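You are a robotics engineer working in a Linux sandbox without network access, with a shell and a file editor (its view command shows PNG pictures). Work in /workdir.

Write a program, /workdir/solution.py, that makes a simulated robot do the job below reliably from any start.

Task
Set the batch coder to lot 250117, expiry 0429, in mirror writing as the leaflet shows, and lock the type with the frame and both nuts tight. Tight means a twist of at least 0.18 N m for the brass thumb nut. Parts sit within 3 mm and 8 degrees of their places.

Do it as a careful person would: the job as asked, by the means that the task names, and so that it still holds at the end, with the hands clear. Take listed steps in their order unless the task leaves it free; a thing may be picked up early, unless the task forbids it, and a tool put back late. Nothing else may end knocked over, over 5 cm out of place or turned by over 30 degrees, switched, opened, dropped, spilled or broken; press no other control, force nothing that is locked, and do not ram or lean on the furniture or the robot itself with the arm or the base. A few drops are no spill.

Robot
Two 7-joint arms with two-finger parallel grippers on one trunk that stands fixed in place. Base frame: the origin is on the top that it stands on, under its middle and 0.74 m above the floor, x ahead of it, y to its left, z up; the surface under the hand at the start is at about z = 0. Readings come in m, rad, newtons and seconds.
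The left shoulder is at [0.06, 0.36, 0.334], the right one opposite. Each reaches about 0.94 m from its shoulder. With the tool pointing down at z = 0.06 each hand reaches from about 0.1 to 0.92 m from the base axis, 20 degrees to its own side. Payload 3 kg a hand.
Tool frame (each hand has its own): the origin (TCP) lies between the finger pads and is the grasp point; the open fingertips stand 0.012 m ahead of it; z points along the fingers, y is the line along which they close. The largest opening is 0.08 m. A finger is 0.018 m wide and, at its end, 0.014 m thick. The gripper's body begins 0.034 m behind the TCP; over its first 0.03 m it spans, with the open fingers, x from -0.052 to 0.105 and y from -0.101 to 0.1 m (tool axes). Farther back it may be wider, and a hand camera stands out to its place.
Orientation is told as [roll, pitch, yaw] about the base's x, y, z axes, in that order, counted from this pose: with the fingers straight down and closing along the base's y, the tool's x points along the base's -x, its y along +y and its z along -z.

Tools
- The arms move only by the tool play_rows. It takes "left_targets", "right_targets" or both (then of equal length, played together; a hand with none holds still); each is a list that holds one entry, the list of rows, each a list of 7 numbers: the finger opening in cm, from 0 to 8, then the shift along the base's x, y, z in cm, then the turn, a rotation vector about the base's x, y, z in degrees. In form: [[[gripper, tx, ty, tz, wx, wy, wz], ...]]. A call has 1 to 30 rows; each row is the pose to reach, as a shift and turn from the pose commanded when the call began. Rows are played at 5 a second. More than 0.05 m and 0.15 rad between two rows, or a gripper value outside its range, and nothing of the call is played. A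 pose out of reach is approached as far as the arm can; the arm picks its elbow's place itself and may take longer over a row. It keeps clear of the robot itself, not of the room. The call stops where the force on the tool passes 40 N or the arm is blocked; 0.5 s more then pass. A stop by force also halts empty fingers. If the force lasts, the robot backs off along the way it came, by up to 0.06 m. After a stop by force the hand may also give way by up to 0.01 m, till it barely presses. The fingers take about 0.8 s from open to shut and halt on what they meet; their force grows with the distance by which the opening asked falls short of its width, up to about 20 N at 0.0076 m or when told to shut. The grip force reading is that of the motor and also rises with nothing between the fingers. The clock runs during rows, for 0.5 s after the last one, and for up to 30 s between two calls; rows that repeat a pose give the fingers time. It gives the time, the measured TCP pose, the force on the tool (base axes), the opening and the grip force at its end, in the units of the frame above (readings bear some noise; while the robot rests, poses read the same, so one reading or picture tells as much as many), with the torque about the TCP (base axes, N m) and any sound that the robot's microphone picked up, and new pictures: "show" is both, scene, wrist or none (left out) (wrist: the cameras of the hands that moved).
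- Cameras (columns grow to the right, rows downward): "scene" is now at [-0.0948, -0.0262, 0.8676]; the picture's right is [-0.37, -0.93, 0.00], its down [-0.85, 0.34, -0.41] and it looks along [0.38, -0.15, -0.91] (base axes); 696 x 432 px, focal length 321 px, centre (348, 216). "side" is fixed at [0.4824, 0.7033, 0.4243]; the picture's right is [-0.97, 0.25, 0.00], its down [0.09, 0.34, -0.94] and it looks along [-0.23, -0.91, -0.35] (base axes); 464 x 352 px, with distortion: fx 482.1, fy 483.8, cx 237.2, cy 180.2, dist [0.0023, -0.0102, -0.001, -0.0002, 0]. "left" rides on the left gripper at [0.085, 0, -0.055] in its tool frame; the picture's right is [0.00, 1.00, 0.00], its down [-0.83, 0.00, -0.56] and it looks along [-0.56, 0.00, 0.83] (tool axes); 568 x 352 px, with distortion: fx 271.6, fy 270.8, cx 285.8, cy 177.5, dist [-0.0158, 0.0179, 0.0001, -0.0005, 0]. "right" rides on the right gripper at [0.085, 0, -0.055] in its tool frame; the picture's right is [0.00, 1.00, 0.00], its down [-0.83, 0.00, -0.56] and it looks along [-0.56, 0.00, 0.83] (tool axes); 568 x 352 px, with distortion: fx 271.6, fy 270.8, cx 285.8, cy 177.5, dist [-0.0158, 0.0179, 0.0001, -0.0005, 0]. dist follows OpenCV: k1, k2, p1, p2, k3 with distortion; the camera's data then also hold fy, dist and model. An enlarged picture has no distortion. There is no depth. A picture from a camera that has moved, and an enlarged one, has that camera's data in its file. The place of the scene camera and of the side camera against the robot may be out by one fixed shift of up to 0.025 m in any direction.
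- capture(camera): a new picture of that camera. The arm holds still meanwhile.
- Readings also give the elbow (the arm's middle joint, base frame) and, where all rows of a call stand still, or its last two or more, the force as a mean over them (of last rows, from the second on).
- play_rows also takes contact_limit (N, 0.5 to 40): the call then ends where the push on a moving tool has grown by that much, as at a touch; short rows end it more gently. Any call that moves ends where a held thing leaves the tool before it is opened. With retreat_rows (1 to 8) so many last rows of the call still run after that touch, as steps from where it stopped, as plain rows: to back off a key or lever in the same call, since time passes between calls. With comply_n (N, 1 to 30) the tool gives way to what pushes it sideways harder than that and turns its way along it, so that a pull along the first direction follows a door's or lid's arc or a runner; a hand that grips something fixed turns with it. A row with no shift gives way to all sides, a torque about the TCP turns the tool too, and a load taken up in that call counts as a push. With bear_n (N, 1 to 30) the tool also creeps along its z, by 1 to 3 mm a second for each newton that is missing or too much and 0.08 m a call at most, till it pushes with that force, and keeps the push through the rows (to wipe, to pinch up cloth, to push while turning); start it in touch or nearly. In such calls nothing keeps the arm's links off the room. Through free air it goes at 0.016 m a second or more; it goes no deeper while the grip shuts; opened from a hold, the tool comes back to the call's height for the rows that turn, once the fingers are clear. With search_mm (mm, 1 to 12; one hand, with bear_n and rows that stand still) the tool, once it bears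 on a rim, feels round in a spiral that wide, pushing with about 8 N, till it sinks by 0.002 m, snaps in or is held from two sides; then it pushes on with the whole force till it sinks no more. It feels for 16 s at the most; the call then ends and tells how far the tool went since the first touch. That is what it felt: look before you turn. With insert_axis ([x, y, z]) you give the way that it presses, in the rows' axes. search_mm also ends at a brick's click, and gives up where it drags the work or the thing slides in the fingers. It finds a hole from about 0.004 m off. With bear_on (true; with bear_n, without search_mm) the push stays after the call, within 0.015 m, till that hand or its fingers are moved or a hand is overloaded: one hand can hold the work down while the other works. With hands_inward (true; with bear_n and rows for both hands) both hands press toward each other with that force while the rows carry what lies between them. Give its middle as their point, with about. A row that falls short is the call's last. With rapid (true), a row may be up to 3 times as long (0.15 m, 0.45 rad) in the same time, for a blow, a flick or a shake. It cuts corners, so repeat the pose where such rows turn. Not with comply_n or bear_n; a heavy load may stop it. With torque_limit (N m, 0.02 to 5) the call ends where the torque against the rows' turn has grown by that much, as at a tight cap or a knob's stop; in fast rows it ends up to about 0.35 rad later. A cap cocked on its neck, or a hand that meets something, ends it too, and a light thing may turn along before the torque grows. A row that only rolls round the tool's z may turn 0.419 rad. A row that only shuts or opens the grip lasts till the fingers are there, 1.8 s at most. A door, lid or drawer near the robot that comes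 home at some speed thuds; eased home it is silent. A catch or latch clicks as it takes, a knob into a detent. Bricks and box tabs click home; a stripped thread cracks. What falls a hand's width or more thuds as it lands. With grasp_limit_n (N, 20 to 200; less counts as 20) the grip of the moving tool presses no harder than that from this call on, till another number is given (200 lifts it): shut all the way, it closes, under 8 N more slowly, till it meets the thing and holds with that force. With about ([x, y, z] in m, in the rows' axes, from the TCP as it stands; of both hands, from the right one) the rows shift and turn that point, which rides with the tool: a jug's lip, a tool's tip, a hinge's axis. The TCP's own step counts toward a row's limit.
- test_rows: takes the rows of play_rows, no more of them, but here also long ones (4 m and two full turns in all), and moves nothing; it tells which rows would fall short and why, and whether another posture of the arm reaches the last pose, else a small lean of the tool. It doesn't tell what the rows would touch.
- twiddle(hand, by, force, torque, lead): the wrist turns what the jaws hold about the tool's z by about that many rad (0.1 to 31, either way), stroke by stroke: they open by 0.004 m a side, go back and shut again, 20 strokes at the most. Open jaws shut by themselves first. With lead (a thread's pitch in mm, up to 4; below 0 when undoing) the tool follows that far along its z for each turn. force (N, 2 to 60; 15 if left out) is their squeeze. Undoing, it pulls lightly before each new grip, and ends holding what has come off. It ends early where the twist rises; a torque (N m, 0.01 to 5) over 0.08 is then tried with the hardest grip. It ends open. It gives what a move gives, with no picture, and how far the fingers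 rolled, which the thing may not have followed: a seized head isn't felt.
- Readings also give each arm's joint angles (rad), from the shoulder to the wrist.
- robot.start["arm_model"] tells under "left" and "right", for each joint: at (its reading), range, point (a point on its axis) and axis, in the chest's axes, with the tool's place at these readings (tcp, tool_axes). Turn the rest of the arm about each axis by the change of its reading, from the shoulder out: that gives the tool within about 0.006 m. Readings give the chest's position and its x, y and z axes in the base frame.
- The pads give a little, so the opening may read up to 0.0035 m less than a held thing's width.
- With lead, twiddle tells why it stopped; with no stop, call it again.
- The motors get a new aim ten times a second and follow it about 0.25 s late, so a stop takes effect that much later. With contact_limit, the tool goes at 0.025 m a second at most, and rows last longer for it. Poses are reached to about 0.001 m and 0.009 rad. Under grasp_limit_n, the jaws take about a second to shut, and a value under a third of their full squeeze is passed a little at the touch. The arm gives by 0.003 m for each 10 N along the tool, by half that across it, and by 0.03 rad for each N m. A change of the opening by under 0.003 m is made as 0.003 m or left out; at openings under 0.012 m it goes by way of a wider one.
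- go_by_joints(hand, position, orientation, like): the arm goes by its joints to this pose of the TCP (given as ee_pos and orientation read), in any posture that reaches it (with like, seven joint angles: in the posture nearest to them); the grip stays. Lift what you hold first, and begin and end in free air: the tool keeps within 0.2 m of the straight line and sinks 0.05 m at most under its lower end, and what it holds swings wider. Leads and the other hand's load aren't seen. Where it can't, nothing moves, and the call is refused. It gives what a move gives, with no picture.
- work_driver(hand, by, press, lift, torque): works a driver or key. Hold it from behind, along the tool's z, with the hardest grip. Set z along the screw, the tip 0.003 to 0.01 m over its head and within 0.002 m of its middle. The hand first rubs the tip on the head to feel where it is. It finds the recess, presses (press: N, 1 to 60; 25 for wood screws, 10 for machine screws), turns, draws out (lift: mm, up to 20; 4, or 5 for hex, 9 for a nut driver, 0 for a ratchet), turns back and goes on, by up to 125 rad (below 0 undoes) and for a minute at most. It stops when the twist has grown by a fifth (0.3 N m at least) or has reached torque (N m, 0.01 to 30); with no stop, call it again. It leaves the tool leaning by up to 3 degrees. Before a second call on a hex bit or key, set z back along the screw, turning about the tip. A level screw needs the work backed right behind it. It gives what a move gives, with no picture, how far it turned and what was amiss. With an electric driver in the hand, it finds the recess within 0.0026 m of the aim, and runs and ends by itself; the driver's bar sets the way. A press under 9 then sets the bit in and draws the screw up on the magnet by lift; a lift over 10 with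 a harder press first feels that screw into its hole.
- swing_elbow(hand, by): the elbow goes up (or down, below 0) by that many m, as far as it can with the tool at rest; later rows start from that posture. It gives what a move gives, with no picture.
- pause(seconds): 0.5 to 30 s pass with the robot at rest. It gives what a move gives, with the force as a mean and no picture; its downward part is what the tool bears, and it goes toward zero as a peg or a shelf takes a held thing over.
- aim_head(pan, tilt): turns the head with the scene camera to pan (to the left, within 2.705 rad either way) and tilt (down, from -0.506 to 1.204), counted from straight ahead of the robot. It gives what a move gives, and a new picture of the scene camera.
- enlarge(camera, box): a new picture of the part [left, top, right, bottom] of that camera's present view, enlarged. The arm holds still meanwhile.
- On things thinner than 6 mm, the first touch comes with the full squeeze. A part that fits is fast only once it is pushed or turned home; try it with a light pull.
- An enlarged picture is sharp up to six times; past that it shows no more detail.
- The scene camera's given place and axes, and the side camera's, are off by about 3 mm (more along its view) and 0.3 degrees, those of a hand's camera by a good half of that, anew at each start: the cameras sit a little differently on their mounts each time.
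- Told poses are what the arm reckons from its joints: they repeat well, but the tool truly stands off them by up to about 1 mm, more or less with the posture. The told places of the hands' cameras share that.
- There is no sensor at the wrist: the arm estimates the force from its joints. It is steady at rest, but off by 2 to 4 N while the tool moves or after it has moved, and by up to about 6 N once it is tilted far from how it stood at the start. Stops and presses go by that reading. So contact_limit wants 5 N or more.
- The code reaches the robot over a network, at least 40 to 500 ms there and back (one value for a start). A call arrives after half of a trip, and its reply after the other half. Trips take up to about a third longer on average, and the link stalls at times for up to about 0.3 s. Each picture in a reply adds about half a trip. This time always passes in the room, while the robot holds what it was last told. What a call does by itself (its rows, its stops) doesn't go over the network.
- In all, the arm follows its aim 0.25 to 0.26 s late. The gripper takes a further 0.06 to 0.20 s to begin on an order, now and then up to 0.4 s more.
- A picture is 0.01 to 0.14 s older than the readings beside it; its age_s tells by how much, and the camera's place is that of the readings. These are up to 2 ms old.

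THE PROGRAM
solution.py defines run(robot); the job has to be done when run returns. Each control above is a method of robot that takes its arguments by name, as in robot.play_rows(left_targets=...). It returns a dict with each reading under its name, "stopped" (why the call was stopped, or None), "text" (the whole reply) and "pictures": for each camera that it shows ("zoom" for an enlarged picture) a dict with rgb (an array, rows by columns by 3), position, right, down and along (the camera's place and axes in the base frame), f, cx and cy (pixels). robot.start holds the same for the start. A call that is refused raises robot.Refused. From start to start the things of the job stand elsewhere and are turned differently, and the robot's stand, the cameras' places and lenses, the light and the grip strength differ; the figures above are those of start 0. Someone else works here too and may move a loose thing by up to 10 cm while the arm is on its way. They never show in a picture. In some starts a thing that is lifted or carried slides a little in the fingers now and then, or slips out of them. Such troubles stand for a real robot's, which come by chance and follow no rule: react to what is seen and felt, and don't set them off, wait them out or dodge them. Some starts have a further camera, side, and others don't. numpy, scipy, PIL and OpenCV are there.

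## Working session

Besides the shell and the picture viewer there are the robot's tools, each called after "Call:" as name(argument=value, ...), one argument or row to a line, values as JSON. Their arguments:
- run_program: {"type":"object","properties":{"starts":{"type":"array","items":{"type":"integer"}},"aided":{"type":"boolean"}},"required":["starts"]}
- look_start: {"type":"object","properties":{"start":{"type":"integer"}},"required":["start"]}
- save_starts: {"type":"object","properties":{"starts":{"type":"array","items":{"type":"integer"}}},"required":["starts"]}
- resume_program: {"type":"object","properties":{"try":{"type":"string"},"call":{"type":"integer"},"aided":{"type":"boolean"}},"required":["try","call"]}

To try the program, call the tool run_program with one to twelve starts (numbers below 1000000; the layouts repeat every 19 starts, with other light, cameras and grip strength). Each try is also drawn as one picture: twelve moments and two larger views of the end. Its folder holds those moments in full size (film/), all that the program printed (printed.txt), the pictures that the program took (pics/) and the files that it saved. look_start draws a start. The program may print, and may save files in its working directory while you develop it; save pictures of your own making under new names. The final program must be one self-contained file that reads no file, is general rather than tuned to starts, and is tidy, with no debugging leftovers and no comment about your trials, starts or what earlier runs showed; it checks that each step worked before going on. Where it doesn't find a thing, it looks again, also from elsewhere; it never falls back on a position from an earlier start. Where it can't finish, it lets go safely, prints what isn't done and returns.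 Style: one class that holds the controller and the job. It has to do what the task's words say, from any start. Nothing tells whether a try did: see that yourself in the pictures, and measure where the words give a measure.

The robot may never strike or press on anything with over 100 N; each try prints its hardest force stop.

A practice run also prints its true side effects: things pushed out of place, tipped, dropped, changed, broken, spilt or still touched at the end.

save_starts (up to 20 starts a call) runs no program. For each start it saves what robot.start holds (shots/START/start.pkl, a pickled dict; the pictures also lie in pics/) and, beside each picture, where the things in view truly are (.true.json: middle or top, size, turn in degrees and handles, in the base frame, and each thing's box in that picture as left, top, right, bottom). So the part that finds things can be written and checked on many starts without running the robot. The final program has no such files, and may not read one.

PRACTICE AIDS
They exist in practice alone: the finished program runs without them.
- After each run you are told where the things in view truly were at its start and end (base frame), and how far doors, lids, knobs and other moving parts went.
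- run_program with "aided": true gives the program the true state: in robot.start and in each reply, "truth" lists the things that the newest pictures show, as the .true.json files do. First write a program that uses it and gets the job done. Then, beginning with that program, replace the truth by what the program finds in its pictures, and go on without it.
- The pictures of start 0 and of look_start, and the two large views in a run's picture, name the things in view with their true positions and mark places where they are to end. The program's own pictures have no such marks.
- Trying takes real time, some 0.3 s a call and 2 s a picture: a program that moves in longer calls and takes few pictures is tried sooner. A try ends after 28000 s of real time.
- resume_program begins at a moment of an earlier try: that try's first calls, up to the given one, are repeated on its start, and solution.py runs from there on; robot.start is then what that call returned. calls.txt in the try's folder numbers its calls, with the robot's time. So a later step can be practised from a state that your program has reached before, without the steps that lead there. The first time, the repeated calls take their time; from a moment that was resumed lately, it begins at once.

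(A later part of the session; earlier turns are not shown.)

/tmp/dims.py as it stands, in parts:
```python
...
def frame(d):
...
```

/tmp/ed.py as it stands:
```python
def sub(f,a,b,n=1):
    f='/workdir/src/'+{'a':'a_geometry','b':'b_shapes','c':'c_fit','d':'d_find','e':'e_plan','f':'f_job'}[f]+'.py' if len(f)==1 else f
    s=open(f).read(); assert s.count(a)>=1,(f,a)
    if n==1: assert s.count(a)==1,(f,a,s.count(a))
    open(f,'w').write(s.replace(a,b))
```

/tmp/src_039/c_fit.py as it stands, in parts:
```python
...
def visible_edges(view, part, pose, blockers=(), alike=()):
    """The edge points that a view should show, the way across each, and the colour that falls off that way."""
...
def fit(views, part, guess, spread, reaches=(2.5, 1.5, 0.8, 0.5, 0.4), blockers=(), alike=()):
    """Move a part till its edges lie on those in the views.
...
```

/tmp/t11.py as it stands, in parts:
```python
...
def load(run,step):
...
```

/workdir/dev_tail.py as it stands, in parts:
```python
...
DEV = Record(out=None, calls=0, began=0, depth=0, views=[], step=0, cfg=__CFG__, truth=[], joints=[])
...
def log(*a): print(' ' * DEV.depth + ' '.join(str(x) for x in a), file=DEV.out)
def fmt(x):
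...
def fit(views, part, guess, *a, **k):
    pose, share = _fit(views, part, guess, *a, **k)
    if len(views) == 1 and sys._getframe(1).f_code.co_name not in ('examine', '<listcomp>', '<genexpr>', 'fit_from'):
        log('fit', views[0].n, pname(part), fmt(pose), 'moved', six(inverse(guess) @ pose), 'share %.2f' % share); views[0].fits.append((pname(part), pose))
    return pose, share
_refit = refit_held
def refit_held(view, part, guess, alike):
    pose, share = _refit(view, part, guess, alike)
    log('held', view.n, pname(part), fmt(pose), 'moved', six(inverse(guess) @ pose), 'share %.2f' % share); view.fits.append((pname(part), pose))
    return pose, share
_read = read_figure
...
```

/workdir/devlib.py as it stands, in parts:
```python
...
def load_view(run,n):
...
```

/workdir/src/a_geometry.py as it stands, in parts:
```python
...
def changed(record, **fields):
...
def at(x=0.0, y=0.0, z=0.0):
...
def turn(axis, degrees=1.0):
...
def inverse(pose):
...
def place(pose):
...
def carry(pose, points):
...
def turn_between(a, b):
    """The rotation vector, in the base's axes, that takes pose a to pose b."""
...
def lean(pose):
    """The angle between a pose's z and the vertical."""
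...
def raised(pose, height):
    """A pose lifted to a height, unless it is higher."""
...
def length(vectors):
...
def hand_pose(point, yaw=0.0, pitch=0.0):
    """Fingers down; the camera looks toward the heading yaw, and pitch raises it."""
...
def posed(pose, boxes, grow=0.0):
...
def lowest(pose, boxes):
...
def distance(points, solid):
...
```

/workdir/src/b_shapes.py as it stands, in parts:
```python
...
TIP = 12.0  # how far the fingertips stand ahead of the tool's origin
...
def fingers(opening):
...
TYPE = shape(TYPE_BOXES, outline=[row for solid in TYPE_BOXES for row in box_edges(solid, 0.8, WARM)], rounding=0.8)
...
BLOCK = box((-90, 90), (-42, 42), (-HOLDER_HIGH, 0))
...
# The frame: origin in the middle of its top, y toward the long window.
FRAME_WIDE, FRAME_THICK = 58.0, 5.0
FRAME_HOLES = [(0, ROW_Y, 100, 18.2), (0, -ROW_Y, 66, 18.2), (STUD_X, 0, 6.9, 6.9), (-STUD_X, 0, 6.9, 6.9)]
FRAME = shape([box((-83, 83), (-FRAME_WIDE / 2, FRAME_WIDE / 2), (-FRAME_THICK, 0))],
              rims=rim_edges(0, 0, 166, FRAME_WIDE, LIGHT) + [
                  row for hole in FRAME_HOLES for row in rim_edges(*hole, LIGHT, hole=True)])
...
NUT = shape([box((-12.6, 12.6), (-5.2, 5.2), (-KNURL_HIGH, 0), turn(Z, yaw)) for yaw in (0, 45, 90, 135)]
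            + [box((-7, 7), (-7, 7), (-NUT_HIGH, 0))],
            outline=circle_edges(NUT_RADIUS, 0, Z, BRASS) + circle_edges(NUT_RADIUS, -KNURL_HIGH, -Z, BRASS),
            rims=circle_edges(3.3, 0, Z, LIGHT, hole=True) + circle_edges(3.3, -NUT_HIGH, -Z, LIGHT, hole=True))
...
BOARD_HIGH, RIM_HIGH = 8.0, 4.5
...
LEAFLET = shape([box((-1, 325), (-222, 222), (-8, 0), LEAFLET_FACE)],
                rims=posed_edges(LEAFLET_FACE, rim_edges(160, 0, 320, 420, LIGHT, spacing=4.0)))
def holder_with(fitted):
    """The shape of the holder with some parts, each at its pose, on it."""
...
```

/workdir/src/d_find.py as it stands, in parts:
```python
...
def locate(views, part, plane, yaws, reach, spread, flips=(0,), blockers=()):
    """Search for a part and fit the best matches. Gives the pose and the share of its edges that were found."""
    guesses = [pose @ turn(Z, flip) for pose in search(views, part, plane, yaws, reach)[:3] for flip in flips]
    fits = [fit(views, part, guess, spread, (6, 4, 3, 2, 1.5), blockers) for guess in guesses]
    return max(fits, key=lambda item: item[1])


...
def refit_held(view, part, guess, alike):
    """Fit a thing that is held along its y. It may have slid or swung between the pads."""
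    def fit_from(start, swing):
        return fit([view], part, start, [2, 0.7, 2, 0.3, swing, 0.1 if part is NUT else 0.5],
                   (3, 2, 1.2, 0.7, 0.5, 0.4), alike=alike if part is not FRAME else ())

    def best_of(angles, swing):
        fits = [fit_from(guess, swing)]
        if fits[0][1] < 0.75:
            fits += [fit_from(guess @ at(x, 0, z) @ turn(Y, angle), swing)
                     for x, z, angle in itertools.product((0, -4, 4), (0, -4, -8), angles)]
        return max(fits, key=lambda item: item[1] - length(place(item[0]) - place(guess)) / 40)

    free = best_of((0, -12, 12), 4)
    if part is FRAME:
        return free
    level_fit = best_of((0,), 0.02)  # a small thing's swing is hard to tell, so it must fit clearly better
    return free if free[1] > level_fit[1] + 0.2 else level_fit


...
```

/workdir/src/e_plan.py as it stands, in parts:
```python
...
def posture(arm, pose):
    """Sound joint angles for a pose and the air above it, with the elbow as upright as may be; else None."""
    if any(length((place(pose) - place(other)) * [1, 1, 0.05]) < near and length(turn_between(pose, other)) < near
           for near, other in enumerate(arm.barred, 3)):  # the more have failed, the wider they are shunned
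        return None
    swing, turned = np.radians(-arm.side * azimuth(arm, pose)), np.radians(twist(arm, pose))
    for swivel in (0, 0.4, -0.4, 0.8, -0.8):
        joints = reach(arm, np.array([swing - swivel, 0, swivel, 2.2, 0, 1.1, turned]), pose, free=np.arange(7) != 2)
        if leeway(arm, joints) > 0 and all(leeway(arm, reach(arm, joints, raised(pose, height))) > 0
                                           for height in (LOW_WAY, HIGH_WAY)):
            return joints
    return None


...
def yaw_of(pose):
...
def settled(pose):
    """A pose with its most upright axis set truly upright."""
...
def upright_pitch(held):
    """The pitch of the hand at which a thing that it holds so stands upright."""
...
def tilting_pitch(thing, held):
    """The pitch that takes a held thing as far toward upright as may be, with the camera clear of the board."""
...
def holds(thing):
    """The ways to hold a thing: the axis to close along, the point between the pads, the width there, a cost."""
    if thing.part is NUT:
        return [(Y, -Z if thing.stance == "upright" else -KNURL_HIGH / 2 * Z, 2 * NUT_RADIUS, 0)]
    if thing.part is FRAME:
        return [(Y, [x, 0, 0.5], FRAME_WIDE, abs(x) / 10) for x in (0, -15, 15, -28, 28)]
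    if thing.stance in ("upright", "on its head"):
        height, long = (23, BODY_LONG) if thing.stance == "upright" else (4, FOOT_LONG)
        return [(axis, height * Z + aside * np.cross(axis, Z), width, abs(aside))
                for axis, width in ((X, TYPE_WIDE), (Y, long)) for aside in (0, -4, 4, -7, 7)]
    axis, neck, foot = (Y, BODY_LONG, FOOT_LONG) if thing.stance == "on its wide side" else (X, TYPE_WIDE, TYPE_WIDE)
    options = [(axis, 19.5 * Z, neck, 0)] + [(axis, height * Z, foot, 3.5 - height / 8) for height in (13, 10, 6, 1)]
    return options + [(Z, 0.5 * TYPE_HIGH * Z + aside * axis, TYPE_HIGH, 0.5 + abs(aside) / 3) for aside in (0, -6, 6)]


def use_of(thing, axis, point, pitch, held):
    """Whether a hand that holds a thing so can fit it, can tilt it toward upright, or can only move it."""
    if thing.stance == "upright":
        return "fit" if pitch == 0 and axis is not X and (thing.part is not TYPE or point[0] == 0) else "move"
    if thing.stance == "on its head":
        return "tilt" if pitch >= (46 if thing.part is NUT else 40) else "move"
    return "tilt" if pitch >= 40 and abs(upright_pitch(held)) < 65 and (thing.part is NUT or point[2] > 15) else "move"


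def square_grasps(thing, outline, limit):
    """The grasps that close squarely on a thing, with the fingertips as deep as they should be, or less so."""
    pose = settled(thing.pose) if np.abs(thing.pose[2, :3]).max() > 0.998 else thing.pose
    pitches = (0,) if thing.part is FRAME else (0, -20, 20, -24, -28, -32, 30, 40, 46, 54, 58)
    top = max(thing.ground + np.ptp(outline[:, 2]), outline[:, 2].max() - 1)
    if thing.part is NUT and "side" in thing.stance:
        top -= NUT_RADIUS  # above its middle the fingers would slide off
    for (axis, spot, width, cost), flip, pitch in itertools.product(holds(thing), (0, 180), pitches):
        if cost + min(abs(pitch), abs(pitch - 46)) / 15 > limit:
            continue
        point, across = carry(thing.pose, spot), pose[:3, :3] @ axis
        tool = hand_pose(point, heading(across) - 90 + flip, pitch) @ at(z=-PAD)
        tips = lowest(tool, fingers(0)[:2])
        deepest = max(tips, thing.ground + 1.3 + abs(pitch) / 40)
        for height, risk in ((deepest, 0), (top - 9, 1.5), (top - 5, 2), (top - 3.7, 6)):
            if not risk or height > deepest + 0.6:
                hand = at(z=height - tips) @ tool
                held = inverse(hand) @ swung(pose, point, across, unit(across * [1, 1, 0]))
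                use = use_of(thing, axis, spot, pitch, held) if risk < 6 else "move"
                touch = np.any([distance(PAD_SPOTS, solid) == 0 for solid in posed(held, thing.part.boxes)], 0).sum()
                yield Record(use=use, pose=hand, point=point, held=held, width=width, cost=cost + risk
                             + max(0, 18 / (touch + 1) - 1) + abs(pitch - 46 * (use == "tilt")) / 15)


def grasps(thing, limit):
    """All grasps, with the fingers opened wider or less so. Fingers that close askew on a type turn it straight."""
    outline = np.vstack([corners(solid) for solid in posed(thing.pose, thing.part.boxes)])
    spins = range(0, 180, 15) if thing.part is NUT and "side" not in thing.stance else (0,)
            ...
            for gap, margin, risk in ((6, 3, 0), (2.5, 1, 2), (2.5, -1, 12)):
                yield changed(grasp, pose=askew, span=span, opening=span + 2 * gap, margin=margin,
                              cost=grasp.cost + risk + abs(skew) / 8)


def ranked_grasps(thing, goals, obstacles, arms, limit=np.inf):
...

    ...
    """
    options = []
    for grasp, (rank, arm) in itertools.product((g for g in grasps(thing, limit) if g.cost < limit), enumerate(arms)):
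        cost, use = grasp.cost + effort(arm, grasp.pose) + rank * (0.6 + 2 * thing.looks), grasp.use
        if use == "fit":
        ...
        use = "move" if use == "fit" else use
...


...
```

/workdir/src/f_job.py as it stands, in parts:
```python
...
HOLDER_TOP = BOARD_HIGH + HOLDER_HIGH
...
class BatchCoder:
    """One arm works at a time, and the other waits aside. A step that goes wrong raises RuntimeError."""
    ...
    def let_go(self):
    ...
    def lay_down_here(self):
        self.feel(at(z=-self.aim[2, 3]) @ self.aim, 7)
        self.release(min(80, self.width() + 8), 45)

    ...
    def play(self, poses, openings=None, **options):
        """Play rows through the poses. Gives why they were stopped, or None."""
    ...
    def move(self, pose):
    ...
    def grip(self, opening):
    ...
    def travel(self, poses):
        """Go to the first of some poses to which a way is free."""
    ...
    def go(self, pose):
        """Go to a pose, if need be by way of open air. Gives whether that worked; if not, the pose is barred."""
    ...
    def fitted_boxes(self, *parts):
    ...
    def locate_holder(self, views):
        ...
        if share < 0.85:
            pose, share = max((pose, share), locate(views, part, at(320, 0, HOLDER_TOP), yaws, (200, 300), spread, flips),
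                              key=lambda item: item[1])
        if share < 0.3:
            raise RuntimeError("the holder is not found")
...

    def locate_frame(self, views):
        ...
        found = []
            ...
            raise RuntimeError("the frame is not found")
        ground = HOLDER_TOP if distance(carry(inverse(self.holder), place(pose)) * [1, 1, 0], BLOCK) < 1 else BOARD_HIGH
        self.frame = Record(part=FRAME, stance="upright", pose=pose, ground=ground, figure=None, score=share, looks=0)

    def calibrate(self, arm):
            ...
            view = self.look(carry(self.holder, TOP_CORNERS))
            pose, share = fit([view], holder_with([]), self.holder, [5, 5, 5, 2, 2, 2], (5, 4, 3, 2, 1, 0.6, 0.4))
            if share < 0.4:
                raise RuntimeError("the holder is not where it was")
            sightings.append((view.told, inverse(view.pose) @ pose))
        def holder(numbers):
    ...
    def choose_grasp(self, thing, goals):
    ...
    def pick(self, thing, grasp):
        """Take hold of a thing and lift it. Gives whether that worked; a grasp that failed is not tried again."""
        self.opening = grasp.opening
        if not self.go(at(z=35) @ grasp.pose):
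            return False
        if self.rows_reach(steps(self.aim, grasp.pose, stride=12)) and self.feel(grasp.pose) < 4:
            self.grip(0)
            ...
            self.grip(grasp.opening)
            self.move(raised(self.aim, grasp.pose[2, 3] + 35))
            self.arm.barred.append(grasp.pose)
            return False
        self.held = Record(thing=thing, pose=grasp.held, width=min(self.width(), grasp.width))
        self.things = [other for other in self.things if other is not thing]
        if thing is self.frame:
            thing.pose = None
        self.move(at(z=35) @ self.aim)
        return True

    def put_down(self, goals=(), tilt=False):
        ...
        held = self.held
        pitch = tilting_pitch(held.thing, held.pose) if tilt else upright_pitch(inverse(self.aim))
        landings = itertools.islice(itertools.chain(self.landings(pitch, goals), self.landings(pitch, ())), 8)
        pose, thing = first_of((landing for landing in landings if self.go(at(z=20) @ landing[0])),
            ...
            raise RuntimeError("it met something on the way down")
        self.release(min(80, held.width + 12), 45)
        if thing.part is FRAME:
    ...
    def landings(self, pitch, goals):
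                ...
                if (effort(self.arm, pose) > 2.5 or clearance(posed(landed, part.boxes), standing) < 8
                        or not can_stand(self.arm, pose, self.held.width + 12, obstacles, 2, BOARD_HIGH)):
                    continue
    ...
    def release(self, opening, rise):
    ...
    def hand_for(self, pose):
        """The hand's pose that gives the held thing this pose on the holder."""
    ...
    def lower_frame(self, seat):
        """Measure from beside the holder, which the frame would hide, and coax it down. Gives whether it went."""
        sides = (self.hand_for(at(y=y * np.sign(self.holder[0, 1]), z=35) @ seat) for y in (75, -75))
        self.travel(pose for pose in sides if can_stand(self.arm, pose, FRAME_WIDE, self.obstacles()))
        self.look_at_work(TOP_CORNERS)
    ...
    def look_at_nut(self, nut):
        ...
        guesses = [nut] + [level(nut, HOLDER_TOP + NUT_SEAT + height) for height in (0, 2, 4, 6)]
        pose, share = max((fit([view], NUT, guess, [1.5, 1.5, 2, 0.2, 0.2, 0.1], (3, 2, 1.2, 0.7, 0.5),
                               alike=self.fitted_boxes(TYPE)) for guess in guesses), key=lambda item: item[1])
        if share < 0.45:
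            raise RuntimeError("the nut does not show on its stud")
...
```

View /workdir/v/m.png

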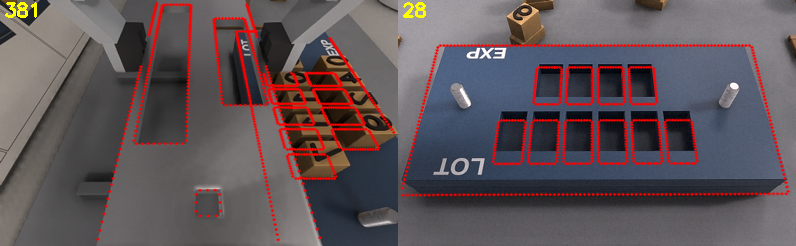

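```bash
cd /workdir; cat /tmp/t11.py | head -30; cat > /tmp/t17.py <<'E'
exec(open('/tmp/t11.py').read().split("if __name__")[0].split("\nfor ")[0]) if False else None
E
sed -n 1,40p devlib.py
```

```text
import sys,time; sys.path.insert(0,'/workdir')
from devlib import *
def load(run,step):
    calls,state=U(open('/workdir/runs/%s/state%02d.pkl'%(run,step),'rb')).load()
    job=BatchCoder.__new__(BatchCoder); vars(job).update(state)
    for a in (job.arm,job.other): a.barred=[]
    return job
if __name__=='__main__':
  job=load('035_start39',11)
  arm=job.other; print(arm.hand)
  for z in (53,70,98,145,200):
    pose=hand_pose((254.5,105.9,z),-90)
    swing, turned = np.radians(-arm.side * azimuth(arm, pose)), np.radians(twist(arm, pose))
    for swivel in (0, 0.4, -0.4, 0.8, -0.8):
        joints = reach(arm, np.array([swing - swivel, 0, swivel, 2.2, 0, 1.1, turned]), pose, free=np.arange(7) != 2)
        print(z,swivel,joints,leeway(arm,joints), leeway(arm, reach(arm, joints, raised(pose, HIGH_WAY))))
  print(arm.span)
  print(place(job.holder), [ (t.figure,middle(t.part,t.pose)) for t in job.things])
import sys, pickle, json, glob
_src=''.join(open(f).read() for f in sorted(glob.glob('/workdir/src/*.py')))
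exec(compile(_src,'lib','exec'))
np.set_printoptions(precision=2,suppress=True,linewidth=170)
PARTS = dict(TYPE=TYPE, NUT=NUT, FRAME=FRAME, TRAYS=TRAYS, LEAFLET=LEAFLET)
def mkview(p,corr=np.eye(4),blockers=()):
    v=lens_of(p); v.told=v.pose; v.pose=v.pose@corr; v.rgb=p['rgb']; v.smooth=cv2.GaussianBlur(np.float32(p['rgb']),(0,0),0.7); v.blockers=list(blockers); return v
def draw(view,items,blockers=(),scale=1):
    im=cv2.resize(np.ascontiguousarray(view.rgb[:,:,::-1]),None,fx=scale,fy=scale,interpolation=cv2.INTER_CUBIC)
    for part,pose in items:
        pt,_,_=visible_edges(view,part,pose,blockers)
        for u in project(view,pt): cv2.circle(im,tuple(int(round(x*16)) for x in (u+.5)*scale-.5),12,(0,0,255) if part is not TYPE else (0,255,0),-1,cv2.LINE_AA,4)
    return np.ascontiguousarray(im[::-1,::-1])
def truth_pose(t,z): return at(t['centre'][0]*1000,t['centre'][1]*1000,z)@turn(Z,t['yaw'])
class U(pickle.Unpickler):
    def persistent_load(s, k): return PARTS[k]
def run_dir(n): return glob.glob('/workdir/runs/%s*'%n)[0]
def load_view(run,n):
    d=run_dir(run); v=[v for v in pickle.load(open(d+'/views.pkl','rb')) if v.n==n][0]
    allv=[x.n for x in pickle.load(open(d+'/views.pkl','rb'))]
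    f=sorted(glob.glob(d+'/pics/*zoom.png'))[allv.index(n)]
    v.rgb=cv2.imread(f)[:,:,::-1].copy(); v.smooth=cv2.GaussianBlur(np.float32(v.rgb),(0,0),0.7); return v
```

```bash
cd /workdir; cat > /tmp/t17.py <<'E'
import sys; sys.path.insert(0,'/tmp')
from t11 import *
job=load('042_start24',12); cam=job.arm.camera
held=inverse(hand_pose((0,0,6.5),0)); seat=at(z=6)
part=holder_with(job.fitted)
for z in (35,55):
  for y in (75,90,100,110):
    out=[]
    for x in (0,15,30):
      hand=job.holder@at(x,y,z)@seat@inverse(held)
      v=changed(cam,pose=hand@cam.mount,blockers=posed(hand,fingers(57),1))
      p,a,c=visible_edges(v,part,job.holder,posed(hand@held,FRAME.boxes,1.5))
      loc=carry(inverse(job.holder),p); aa=a@job.holder[:3,:3]
      outer=(np.abs(loc[:,0])>89)|(np.abs(loc[:,1])>41)
      out.append('x%d: %d (ends %d, sides %d)'%(x,len(p),(np.abs(loc[:,0])>89.5).sum(),(np.abs(loc[:,1])>41.5).sum()))
    print(z,y,out)
E
python3 /tmp/t17.py; grep -h -A4 "> lower_frame" runs/03[6-9]*/log.txt runs/04[12]*/log.txt | grep "fit .* HOLDER" | cut -c1-150; grep -c "> wiggle" runs/03[6-9]*/log.txt runs/04[012]*/log.txt | tr '\n' ' '
```

```text
35 75 ['x0: 21 (ends 0, sides 21)', 'x15: 22 (ends 5, sides 17)', 'x30: 30 (ends 11, sides 19)']
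35 90 ['x0: 23 (ends 7, sides 16)', 'x15: 27 (ends 10, sides 17)', 'x30: 35 (ends 16, sides 19)']
35 100 ['x0: 83 (ends 10, sides 73)', 'x15: 83 (ends 9, sides 74)', 'x30: 96 (ends 20, sides 76)']
35 110 ['x0: 83 (ends 9, sides 74)', 'x15: 88 (ends 13, sides 75)', 'x30: 100 (ends 25, sides 75)']
55 75 ['x0: 48 (ends 8, sides 40)', 'x15: 46 (ends 12, sides 34)', 'x30: 38 (ends 12, sides 26)']
55 90 ['x0: 35 (ends 11, sides 24)', 'x15: 35 (ends 13, sides 22)', 'x30: 39 (ends 18, sides 21)']
55 100 ['x0: 30 (ends 12, sides 18)', 'x15: 38 (ends 18, sides 20)', 'x30: 43 (ends 22, sides 21)']
55 110 ['x0: 103 (ends 17, sides 86)', 'x15: 110 (ends 22, sides 88)', 'x30: 116 (ends 27, sides 89)']
  fit 85 HOLDER P[269.3  80.   31.8] y-90.0 l0.1 moved [ 0.62  0.57 -0.21  0.13 -0.03  0.02] share 1.00
  fit 125 HOLDER P[ 319.5 -119.5   32.3] y-90.0 l0.1 moved [-1.02 -0.92  0.26  0.03 -0.1   0.16] share 1.00
  fit 523 HOLDER P[269.5  30.4  32.2] y-90.1 l0.0 moved [ 0.    0.01 -0.    0.    0.    0.04] share 1.00
  fit 416 HOLDER P[320.1  79.6  31.7] y-90.1 l0.0 moved [-0.    0.01 -0.    0.   -0.01 -0.08] share 1.00
  fit 411 HOLDER P[320.4  79.8  31.8] y-89.9 l0.0 moved [ 0.41 -0.    0.04 -0.01 -0.02 -0.07] share 1.00
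  fit 523 HOLDER P[320.5  80.2  31.7] y-89.9 l0.0 moved [-0.   -0.1   0.01 -0.   -0.01 -0.06] share 1.00
  fit 496 HOLDER P[319.9 -71.1  31.8] y-90.1 l0.0 moved [ 0.64 -0.12  0.08 -0.01 -0.04 -0.15] share 1.00
  fit 331 HOLDER P[319.8 -71.1  31.8] y-89.9 l0.0 moved [ 0.2  -0.32  0.05 -0.01 -0.02 -0.17] share 0.95
  fit 374 HOLDER P[320.  -20.2  31.9] y-90.0 l0.0 moved [ 0.    0.12 -0.01  0.   -0.01 -0.06] share 1.00
  fit 489 HOLDER P[308.2 129.6  32.1] y-107.6 l0.0 moved [ 0.33  0.46 -0.07  0.    0.    0.11] share 1.00
  fit 592 HOLDER P[320.3  80.3  31.9] y-89.9 l0.0 moved [ 0.   -0.08  0.03 -0.01 -0.02 -0.11] share 1.00
  fit 381 HOLDER P[ 316.9 -120.6   31.6] y-88.9 l0.0 moved [-0.  0.  0.  0.  0. -0.] share 0.00
  fit 397 HOLDER P[310.4  72.8  32. ] y-89.7 l0.0 moved [-0.   -0.05  0.   -0.   -0.01 -0.1 ] share 0.95
  fit 351 HOLDER P[316.5   0.6  31.9] y-91.0 l0.0 moved [-0.06 -0.03  0.01 -0.   -0.02 -0.19] share 1.00
runs/037_start39/log.txt:0 runs/037_start47/log.txt:0 runs/038_start36/log.txt:0 runs/038_start54/log.txt:0 runs/039_start21/log.txt:1 runs/039_start25/log.txt:0 runs/039_start27/log.txt:0 runs/039_start73/log.txt:0 runs/040_start1/log.txt:0 runs/040_start21/log.txt:0 runs/041_start22/log.txt:2 runs/041_start29/log.txt:0 runs/041_start32/log.txt:1 runs/041_start40/log.txt:1 runs/042_start24/log.txt:0 runs/042_start26/log.txt:0 runs/042_start30/log.txt:0 runs/042_start42/log.txt:2 
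```

```bash
cd /workdir; sed -i 's/for x in (0,15,30)/for x in (-45,-30,-15)/; s/for z in (35,55)/for z in (35,)/' /tmp/t17.py; python3 /tmp/t17.py
```

```text
35 75 ['x-45: 74 (ends 43, sides 31)', 'x-30: 61 (ends 39, sides 22)', 'x-15: 44 (ends 23, sides 21)']
35 90 ['x-45: 63 (ends 46, sides 17)', 'x-30: 48 (ends 38, sides 10)', 'x-15: 32 (ends 22, sides 10)']
35 100 ['x-45: 96 (ends 40, sides 56)', 'x-30: 84 (ends 32, sides 52)', 'x-15: 83 (ends 18, sides 65)']
35 110 ['x-45: 77 (ends 29, sides 48)', 'x-30: 81 (ends 22, sides 59)', 'x-15: 85 (ends 17, sides 68)']
```

```bash
cd /workdir; python3 - <<'E'
exec(open('/tmp/ed.py').read())
sub('f','''        sides = (self.hand_for(at(y=y * np.sign(self.holder[0, 1]), z=35) @ seat) for y in (75, -75))
''','''        sides = (self.hand_for(at(y=y * np.sign(self.holder[0, 1]), z=35) @ seat) @ at(x=35) for y in (102, -102, 75))
''')
sub('b','FRAME_WIDE, FRAME_THICK = 58.0, 5.0','FRAME_WIDE, FRAME_THICK, BAR_WIDE = 58.0, 5.0, 13.8  # the bar lies between the windows')
sub('e','''    if thing.part is FRAME:
        return [(Y, [x, 0, 0.5], FRAME_WIDE, abs(x) / 10) for x in (0, -15, 15, -28, 28)]
''','')
sub('e','''"""The ways to hold a thing: the axis''','''"""The ways to hold a type or nut: the axis''')
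sub('e','''    pitches = (0,) if thing.part is FRAME else (0, -20, 20, -24, -28, -32, 30, 40, 46, 54, 58)
''','''    pitches = 0, -20, 20, -24, -28, -32, 30, 40, 46, 54, 58
''')
sub('e','''(thing.part is not TYPE or point[0] == 0)''','''(thing.part is NUT or point[0] == 0)''')
sub('e','''def grasps(thing, limit):
    """All grasps, with''','''def frame_grasps(thing):
    """The grasps square to the frame, however it leans: across it, or through both windows by the bar."""
    pose = settled(thing.pose) if lean(thing.pose) < 3 else thing.pose
    spans = [(FRAME_WIDE, 6, 3, 0), (FRAME_WIDE, 2.5, 1, 2), (BAR_WIDE, 2.1, 1, 0)]
    for (width, gap, margin, risk), x, flip, depth in itertools.product(
            spans, (0, -15, 15, -28, 28), (0, 180), (5.5, 4.5, 3.7, 2.9)):
        hand = hand_pose((x, 0, TIP - depth), flip)
        if lowest(pose @ hand, fingers(width + 2 * gap)) > thing.ground + 1.1 and (width > BAR_WIDE or abs(x) < 20):
            yield Record(use="fit" if width > BAR_WIDE else "move", pose=pose @ hand, way_out=pose[:3, 2],
                         held=inverse(hand), width=width, span=width, opening=width + 2 * gap, margin=margin,
                         cost=risk + abs(x) / 10 + 20 / depth - 3.6)


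def small_grasps(thing, limit):
    """All grasps, with''')
sub('e','''            yield changed(grasp, pose=askew, span=span, opening=span + 2 * gap, margin=margin,
''','''            yield changed(grasp, pose=askew, way_out=Z, span=span, opening=span + 2 * gap, margin=margin,
''')
sub('e','''    options = []
    for grasp, (rank, arm) in itertools.product((g for g in grasps(thing, limit) if g.cost < limit), enumerate(arms)):
''','''    options, grasps = [], frame_grasps(thing) if thing.part is FRAME else small_grasps(thing, limit)
    for grasp, (rank, arm) in itertools.product((grasp for grasp in grasps if grasp.cost < limit), enumerate(arms)):
''')
sub('e','''    if any(length((place(pose) - place(other)) * [1, 1, 0.05]) < near and length(turn_between(pose, other)) < near
           for near, other in enumerate(arm.barred, 3)):  # the more have failed, the wider they are shunned
''','''    if any(length((place(pose) - place(other)) * [1, 1, 0.05]) < near and length(turn_between(pose, other)) < 4 * near
           for near, other in enumerate(arm.barred, 3)):  # the more have failed, the wider they are shunned
''')
sub('f','''        ground = HOLDER_TOP if distance(carry(inverse(self.holder), place(pose)) * [1, 1, 0], BLOCK) < 1 else BOARD_HIGH
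''','''        ground = BOARD_HIGH if lowest(pose, FRAME.boxes) > BOARD_HIGH / 2 else 0
''')
sub('f','''        self.opening = grasp.opening
        if not self.go(at(z=35) @ grasp.pose):
            return False
''','''        self.opening, above = grasp.opening, at(*35 * grasp.way_out) @ grasp.pose
        if not self.go(above):
            return False
''')
sub('f','''            self.move(raised(self.aim, grasp.pose[2, 3] + 35))
''','''            self.move(above)
''')
sub('f','''        self.held = Record(thing=thing, pose=grasp.held, width=min(self.width(), grasp.width))
''','''        self.held = Record(thing=thing, pose=grasp.held, width=min(self.width(), grasp.width),
                           opening=min(grasp.opening, grasp.width + 12))
''')
sub('f','''        self.move(at(z=35) @ self.aim)
        return True
''','''        self.move(at(*35 * grasp.way_out) @ self.aim)
        return True
''')
sub('f','self.release(min(80, held.width + 12), 45)','self.release(held.opening, 45)')
sub('f','self.held.width + 12, obstacles, 2','self.held.opening, obstacles, 2')
sub('f','''        pitch = tilting_pitch(held.thing, held.pose) if tilt else upright_pitch(inverse(self.aim))
''','''        pitch = tilting_pitch(held.thing, held.pose) if tilt else held.pitch
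''')
sub('f','''                           opening=min(grasp.opening, grasp.width + 12))
''','''                           opening=min(grasp.opening, grasp.width + 12), pitch=grasp.pitch)
''')
sub('e','''                         held=inverse(hand), width=width, span=width, opening=width + 2 * gap, margin=margin,
''','''                         pitch=0, held=inverse(hand), width=width, span=width, opening=width + 2 * gap, margin=margin,
''')
sub('e','''yield Record(use=use, pose=hand, point=point, held=held, width=width, cost=cost + risk''','''yield Record(use=use, pose=hand, pitch=pitch, point=point, held=held, width=width, cost=cost + risk''')
sub('f','''            pose, share = fit([view], holder_with([]), self.holder, [5, 5, 5, 2, 2, 2], (5, 4, 3, 2, 1, 0.6, 0.4))
            if share < 0.4:
''','''            pose, share = max((fit([view], holder_with([]), self.holder @ at(x, y), [5, 5, 5, 1, 1, 2],
                                   (5, 4, 3, 2, 1, 0.6, 0.4)) for x in (0, -5, 5) for y in (0, -5, 5)),
                              key=lambda item: item[1])
            if share < 0.4:
''')
E
grep -n "key=lambda item: item\[1\]" src/*.py | cut -c1-140; grep -n "grasps(" src/*.py | cut -c1-120
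```

```text
src/d_find.py:37:    return max(fits, key=lambda item: item[1])
src/d_find.py:44:    return max(fits, key=lambda item: item[1] * sum(len(visible_edges(view, LEAFLET, item[0])[0]) for view in views))[0]
src/d_find.py:58:        return max(fits, key=lambda item: item[1] - length(place(item[0]) - place(guess)) / 40)
src/f_job.py:288:                              key=lambda item: item[1])
src/f_job.py:301:        pose, share = max(found, key=lambda item: item[1])
src/f_job.py:318:                              key=lambda item: item[1])
src/f_job.py:645:                               alike=self.fitted_boxes(TYPE)) for guess in guesses), key=lambda item: item[1])
src/e_plan.py:233:def square_grasps(thing, outline, limit):
src/e_plan.py:257:def frame_grasps(thing):
src/e_plan.py:270:def small_grasps(thing, limit):
src/e_plan.py:275:    for grasp in itertools.chain.from_iterable(square_grasps(each, outline, limit) for each in spun):
src/e_plan.py:284:def ranked_grasps(thing, goals, obstacles, arms, limit=np.inf):
src/e_plan.py:289:    options, grasps = [], frame_grasps(thing) if thing.part is FRAME else small_grasps(thing, limit)
src/f_job.py:434:        return next(ranked_grasps(thing, goals, self.obstacles(but=thing), (self.arm, self.other)), Non
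src/f_job.py:508:                if not goals or any(ranked_grasps(thing, goals, obstacles, (self.arm, self.other), limi
```

```bash
cd /workdir; python3 - <<'E'
exec(open('/tmp/ed.py').read())
sub('e','''    pose = settled(thing.pose) if lean(thing.pose) < 3 else thing.pose
    spans =''','''    pose = settled(thing.pose) if lean(thing.pose) < 3 else thing.pose
    pose = at(z=max(0, thing.ground - lowest(pose, FRAME.boxes))) @ pose
    spans =''')
sub('f','self.release(min(80, self.width() + 8), 45)','self.release(self.held.opening, 45)')
sub('c','''    return pose, share
''','''    return pose, share


def best_of(fits):
    return max(fits, key=lambda item: item[1])
''')
sub('d','''    fits = [fit(views, part, guess, spread, (6, 4, 3, 2, 1.5), blockers) for guess in guesses]
    return max(fits, key=lambda item: item[1])
''','''    return best_of(fit(views, part, guess, spread, (6, 4, 3, 2, 1.5), blockers) for guess in guesses)
''')
sub('d','''    return max(fits, key=lambda item: item[1] * sum(len(visible_edges(view, LEAFLET, item[0])[0]) for view in views))[0]
''','''    return best_of((pose, share * sum(len(visible_edges(view, LEAFLET, pose)[0]) for view in views))
                   for pose, share in fits)[0]
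''')
sub('d','def best_of(angles, swing):','def fit_with(angles, swing):')
sub('d','free = best_of((0, -12, 12), 4)','free = fit_with((0, -12, 12), 4)')
sub('d','level_fit = best_of((0,), 0.02)','level_fit = fit_with((0,), 0.02)')
sub('f','''            pose, share = max((pose, share), locate(views, part, at(320, 0, HOLDER_TOP), yaws, (200, 300), spread, flips),
                              key=lambda item: item[1])
''','''            anew = locate(views, part, at(320, 0, HOLDER_TOP), yaws, (200, 300), spread, flips)
            pose, share = best_of([(pose, share), anew])
''')
sub('f','pose, share = max(found, key=lambda item: item[1])','pose, share = best_of(found)')
sub('f','''            pose, share = max((fit([view], holder_with([]), self.holder @ at(x, y), [5, 5, 5, 1, 1, 2],
                                   (5, 4, 3, 2, 1, 0.6, 0.4)) for x in (0, -5, 5) for y in (0, -5, 5)),
                              key=lambda item: item[1])
''','''            pose, share = best_of(fit([view], holder_with([]), self.holder @ at(x, y), [5, 5, 5, 1, 1, 2],
                                      (5, 4, 3, 2, 1, 0.6, 0.4)) for x in (0, -5, 5) for y in (0, -5, 5))
''')
sub('f','''        pose, share = max((fit([view], NUT, guess, [1.5, 1.5, 2, 0.2, 0.2, 0.1], (3, 2, 1.2, 0.7, 0.5),
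                               alike=self.fitted_boxes(TYPE)) for guess in guesses), key=lambda item: item[1])
''','''        pose, share = best_of(fit([view], NUT, guess, [1.5, 1.5, 2, 0.2, 0.2, 0.1], (3, 2, 1.2, 0.7, 0.5),
                                  alike=self.fitted_boxes(TYPE)) for guess in guesses)
''')
E
cat > /tmp/t18.py <<'E'
import sys; sys.path.insert(0,'/tmp')
from t11 import *
job=load('042_start24',12)
goals=[job.holder@at(z=6)]
def show(tag):
    t=time.time(); g=job.choose_grasp(job.frame,goals)
    print(tag, g and (g.use,g.arm.hand,place(g.pose).round(1),round(yaw_of(g.pose)),'lean %.0f'%(180-lean(g.pose)),g.opening,round(g.cost,1)),'%.1fs'%(time.time()-t)); return g
show('rails')
job.frame.pose=at(431,151,12)@turn(Z,-60); show('board')
job.frame.pose=at(378.8,-117.4,30.2)@turn(Z,-89.3)@turn(X,-19.9); print(job.frame.pose[:3,2]); g=show('leaning')
job.frame.pose=at(374,-117.4,30.2)@turn(Z,-89.3)@turn(X,-30); show('leaning 30')
job.frame.pose=job.holder@at(8,10,22.5); show('on types')
job.frame.pose=job.holder@at(20,40,12)@turn(X,-20); show('on types and holder')
v=load_view('042_start30',28); H=at(322.3,-21.7,32)@turn(Z,-90)
p,s=best_of(fit([v], holder_with([]), H @ at(x, y), [5, 5, 5, 1, 1, 2],(5, 4, 3, 2, 1, 0.6, 0.4)) for x in (0, -5, 5) for y in (0, -5, 5)); print(place(p),lean(p),s)
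E
python3 /tmp/t18.py; for f in runs/03[3-9]*/log.txt runs/04*/log.txt; do grep -B3 -m3 "^ *! RuntimeError('it slipped" $f | grep "^ *\.[0-9]* " | tail -2 | sed 's/  */ /g; s/\[ /[/g' | cut -c1-100 | sed "s|^|${f:5:12} |"; done
```

```text
rails ('fit', 'left', array([ 430.9, -117.2,   26.7]), -89, 'lean 0', 70.0, np.float64(1.1)) 0.1s
board ('fit', 'left', array([431. , 151. ,  21.3]), -60, 'lean 0', 70.0, np.float64(2.3)) 0.1s
[0.34 0.   0.94]
leaning ('move', 'left', array([ 381.6, -117.4,   38. ]), -89, 'lean 20', 18.0, np.float64(17.3)) 0.1s
leaning 30 ('move', 'left', array([ 377.7, -117.4,   36.7]), -89, 'lean 30', 18.0, np.float64(16.3)) 0.0s
on types ('fit', 'left', array([ 327.1, -128.4,   62.4]), -89, 'lean 0', 63.0, np.float64(4.9)) 0.1s
on types and holder ('fit', 'left', array([ 360.1, -139.8,   51.4]), -89, 'lean 20', 70.0, np.float64(3.0)) 0.1s
[316.7  -23.12  32.71] 0.1893244775173513 0.9946236559139785
035_start19/  .218 287.0 r 28 [326. -98.7 93.3] [0.1 -0.1 15.4] F [-0.8, 1.6, 0.5] Tz -0.1 w 0.0 13.6 q3 0.2 q7 3
035_start47/  .127 186.9 r 17 [476.9 1.4 92.4] [0.1 20. 168.8] F [3.2, -0.9, 0.5] Tz 0.1 w 0.0 33.3 q3 -0.4 q7 -9
037_start47/  .82 112.3 l 3 [434.8 -120.5 68.4] [-0.1 0. -90.2] F [1.3, -0.8, -0.2] Tz -0.02 w 0.0 33.3 q3 0.4 q7
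038_start36/  .441 580.6 r 21 [382.6 -116.4 145.7] [-0.3 24.4 136.5] F [-1.6, -2.0, -0.1] Tz 0.15 w 0.0 17.0 q3 0
039_start21/  .523 782.9 l 1 [350.4 -129.5 57.5] [0. 0. 150.2] F [0.5, -1.2, 0.2] Tz 0.09 w 24.8 32.8 q3 0.5 q7 -
039_start21/  .525 785.6 l 18 [337. -69.1 92.8] [0.2 -0.1 -154.7] F [1.3, -2.3, 2.3] Tz 0.11 w 0.0 25.6 q3 0.3 q7
039_start27/  .211 230.8 r 30 [338.3 -232.9 93.2] [0.2 15.2 20.2] F [-1.7, 0.1, -1.3] Tz -0.08 w 0.0 19.4 q3 0.2 
041_start40/  .402 471.9 l 3 [286. 440.8 145. ] [-0.1 46. 41.3] F [0.9, -0.4, -1.4] Tz -0.28 w 16.4 25.1 q3 -0.0 
041_start40/  .403 475.0 l HOP hand=left [419.4 284.9 139.7] [0.3 -12.4 -56.5] F [0.4, 0.6, -1.5] Tz 0.01 w 0.0 1
042_start24/  .427 541.8 l 9 [391.2 -118.4 81.9] [-0.1 0.2 -88.9] F [-2.0, 2.3, 1.3] Tz -0.1 w 0.0 30.9 q3 0.5 q7
```

```bash
cd /workdir; cat > x6.py <<'E'
DEV.rng=None
DEV.drops={5:1,7:1,9:1,10:1,11:1,12:3,13:1,14:1}
def drop(self,seat,z,span):
    if DEV.rng is None: DEV.rng=np.random.default_rng(int(abs(self.holder[1,3])*100))
    if not DEV.drops.get(DEV.step): return
    DEV.drops[DEV.step]-=1
    off=DEV.rng.uniform(-1,1,2)*span
    self.travel([self.hand_for(at(*off,z)@seat)])
    log('X drop',fmt(self.pose()@self.held.pose))
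    w=self.width(); self.held=None; self.grip(w+8); self.play([self.aim]*5)
    raise RuntimeError('X dropped')
_bring=BatchCoder.bring
def bring(self,seat,high,low,points):
    drop(self,seat,45 if self.held.thing.part is TYPE else 28,35)
    return _bring(self,seat,high,low,points)
BatchCoder.bring=bring
_lower=BatchCoder.lower_frame
def lower(self,seat):
    drop(self,seat,35,np.array([30,70]))
    return _lower(self,seat)
BatchCoder.lower_frame=lower
_att=BatchCoder.attempt
def att(self,*a):
    try: r=_att(self,*a)
    except TimeoutError: r=False
    if not r:
        log('X FAILED STEP'); print('failed',a[0]); DEV.began=DEV.calls
        try: self.let_go()
        except Exception: pass
    return True
BatchCoder.attempt=att
E
python3 build.py extra=x6.py most=420
```

```text
1636 lines
```

Call:
run_program(
  starts=[49,31],
)

```text
start 49: the program ran to its end; ended at 2102 s after 1867 calls; force stops 0; side effects: none; picture: runs/043_start49/film.png
truly, at the start (base frame, m): blue type holder middle [0.32, -0.02, 0.029], turned -90.0 degrees; figure zero type middle [0.42, 0.218, 0.021], turned -40.0 degrees; figure zero type middle [0.49, 0.191, 0.021], turned -86.0 degrees; figure one type middle [0.394, 0.151, 0.021], turned 78.0 degrees; figure one type middle [0.21, 0.023, 0.021], turned -27.0 degrees; figure two type middle [0.21, 0.147, 0.021], turned -33.0 degrees; figure two type middle [0.219, 0.22, 0.021], turned 157.0 degrees; figure four type middle [0.496, 0.033, 0.021], turned -136.0 degrees; figure five type middle [0.409, -0.301, 0.021], turned 173.0 degrees; figure seven type middle [0.214, -0.063, 0.021], turned -170.0 degrees; figure nine type middle [0.25, -0.067, 0.021], turned 53.0 degrees; locking frame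 middle [0.435, -0.02, 0.019], turned -90.0 degrees; brass thumb nut middle [0.413, 0.105, 0.014], turned -128.0 degrees; brass thumb nut middle [0.494, -0.041, 0.014], turned 80.0 degrees; coder leaflet middle [0.625, -0.02, 0.133], turned -90.0 degrees; figure three type middle [0.345, -0.189, 0.021], turned -88.0 degrees
truly, at the end (base frame, m): blue type holder middle [0.32, -0.02, 0.029], turned -90.0 degrees; figure zero type middle [0.337, -0.029, 0.037], turned -90.0 degrees; figure zero type middle [0.304, -0.046, 0.037], turned -90.0 degrees; figure one type middle [0.336, -0.012, 0.037], turned -90.0 degrees; figure one type middle [0.336, 0.006, 0.037], turned -90.0 degrees; figure two type middle [0.304, -0.012, 0.037], turned -90.0 degrees; figure two type middle [0.336, -0.063, 0.037], turned -90.0 degrees; figure four type middle [0.304, -0.029, 0.037], turned -90.0 degrees; figure five type middle [0.336, -0.045, 0.037], turned -90.0 degrees; figure seven type middle [0.336, 0.022, 0.037], turned -90.0 degrees; figure nine type middle [0.304, 0.005, 0.037], turned -89.0 degrees; locking frame middle [0.38, 0.0, 0.029], turned -90.0 degrees; brass thumb nut middle [0.31, -0.099, 0.044], turned 113.0 degrees; brass thumb nut middle [0.32, 0.049, 0.043], turned -145.0 degrees
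Trouble with type 4, a 1: X dropped
Trouble with type 4, a 1: it has slid in the fingers, which would meet its neighbours
Trouble with type 5, a 1: it slipped out of the fingers
Trouble with type 6, a 7: X dropped
Trouble with type 8, a 4: X dropped
Trouble with type 9, a 2: X dropped
Trouble with type 10, a 9: X dropped
Trouble with the frame: X dropped
Trouble with the frame: the frame is not where it was
Trouble with the frame: none is to be seen that the hands can get at
Trouble with the frame: none is to be seen that the hands can get at
Trouble with the frame: none is to be seen that the hands can get at
Trouble with the frame: none is to be seen that the hands can get at
failed the frame
Trouble with nut 1: X dropped
Trouble with nut 1: the holder is not where it was
Trouble with nut 1: the holder is not where it was
Trouble with nut 1: the holder is not where it was
Trouble with nut 2: X dropped
Trouble with nut 2: none is to be seen that the hands can get at
Trouble with nut 2: none is to be seen that the hands can get at
Trouble with nut 2: none is to be seen that the hands can get at
Trouble with nut 2: none is to be seen that the hands can get at
Trouble with nut 2: none is to be seen that the hands can get at
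failed nut 2
The coder is set and locked.

start 31: the program ran to its end; ended at 1577 s after 1201 calls; force stops 0; side effects: none; picture: runs/043_start31/film.png
truly, at the start (base frame, m): blue type holder middle [0.308, 0.028, 0.029], turned -85.0 degrees; figure zero type middle [0.433, 0.276, 0.021], turned 128.0 degrees; figure zero type middle [0.421, -0.13, 0.021], turned 147.0 degrees; figure one type middle [0.448, 0.195, 0.021], turned 54.0 degrees; figure one type middle [0.241, 0.155, 0.021], turned 5.0 degrees; figure two type middle [0.202, 0.192, 0.021], turned 32.0 degrees; figure two type middle [0.205, -0.14, 0.021], turned 85.0 degrees; figure four type middle [0.45, -0.24, 0.021], turned 94.0 degrees; figure five type middle [0.487, -0.272, 0.021], turned 154.0 degrees; figure seven type middle [0.224, -0.228, 0.021], turned -28.0 degrees; figure nine type middle [0.268, -0.328, 0.021], turned -107.0 degrees; locking frame middle [0.435, -0.02, 0.019], turned -90.0 degrees; brass thumb nut middle [0.4, 0.133, 0.014], turned -76.0 degrees; brass thumb nut middle [0.486, -0.135, 0.014], turned 155.0 degrees; coder leaflet middle [0.62, -0.011, 0.133], turned -91.0 degrees; figure three type middle [0.345, -0.189, 0.021], turned -88.0 degrees
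truly, at the end (base frame, m): blue type holder middle [0.307, 0.028, 0.029], turned -85.0 degrees; figure zero type middle [0.324, 0.021, 0.038], turned 95.0 degrees; figure zero type middle [0.294, 0.001, 0.037], turned 95.0 degrees; figure one type middle [0.323, 0.038, 0.038], turned -85.0 degrees; figure one type middle [0.321, 0.055, 0.038], turned -85.0 degrees; figure two type middle [0.327, -0.013, 0.037], turned -85.0 degrees; figure two type middle [0.291, 0.035, 0.038], turned -85.0 degrees; figure four type middle [0.292, 0.019, 0.038], turned -85.0 degrees; figure five type middle [0.326, 0.004, 0.037], turned -85.0 degrees; figure seven type middle [0.32, 0.072, 0.038], turned -85.0 degrees; figure nine type middle [0.289, 0.052, 0.038], turned -85.0 degrees; locking frame middle [0.246, 0.019, 0.025], turned -85.0 degrees; brass thumb nut middle [0.313, -0.04, 0.044], turned 41.0 degrees; brass thumb nut middle [0.302, 0.097, 0.044], turned -46.0 degrees
Trouble with type 4, a 1: X dropped
Trouble with type 6, a 7: X dropped
Trouble with type 8, a 4: X dropped
Trouble with type 9, a 2: X dropped
Trouble with type 10, a 9: X dropped
Trouble with the frame: X dropped
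Trouble with the frame: the frame is not found
Trouble with the frame: none is to be seen that the hands can get at
Trouble with the frame: the frame is not where it was
Trouble with the frame: the frame is not found
Trouble with the frame: the frame is not found
failed the frame
Trouble with nut 1: X dropped
Trouble with nut 1: the frame is not found
Trouble with nut 1: the frame is not found
Trouble with nut 2: X dropped
Trouble with nut 2: it does not show in the fingers as it should
The coder is set and locked.
```

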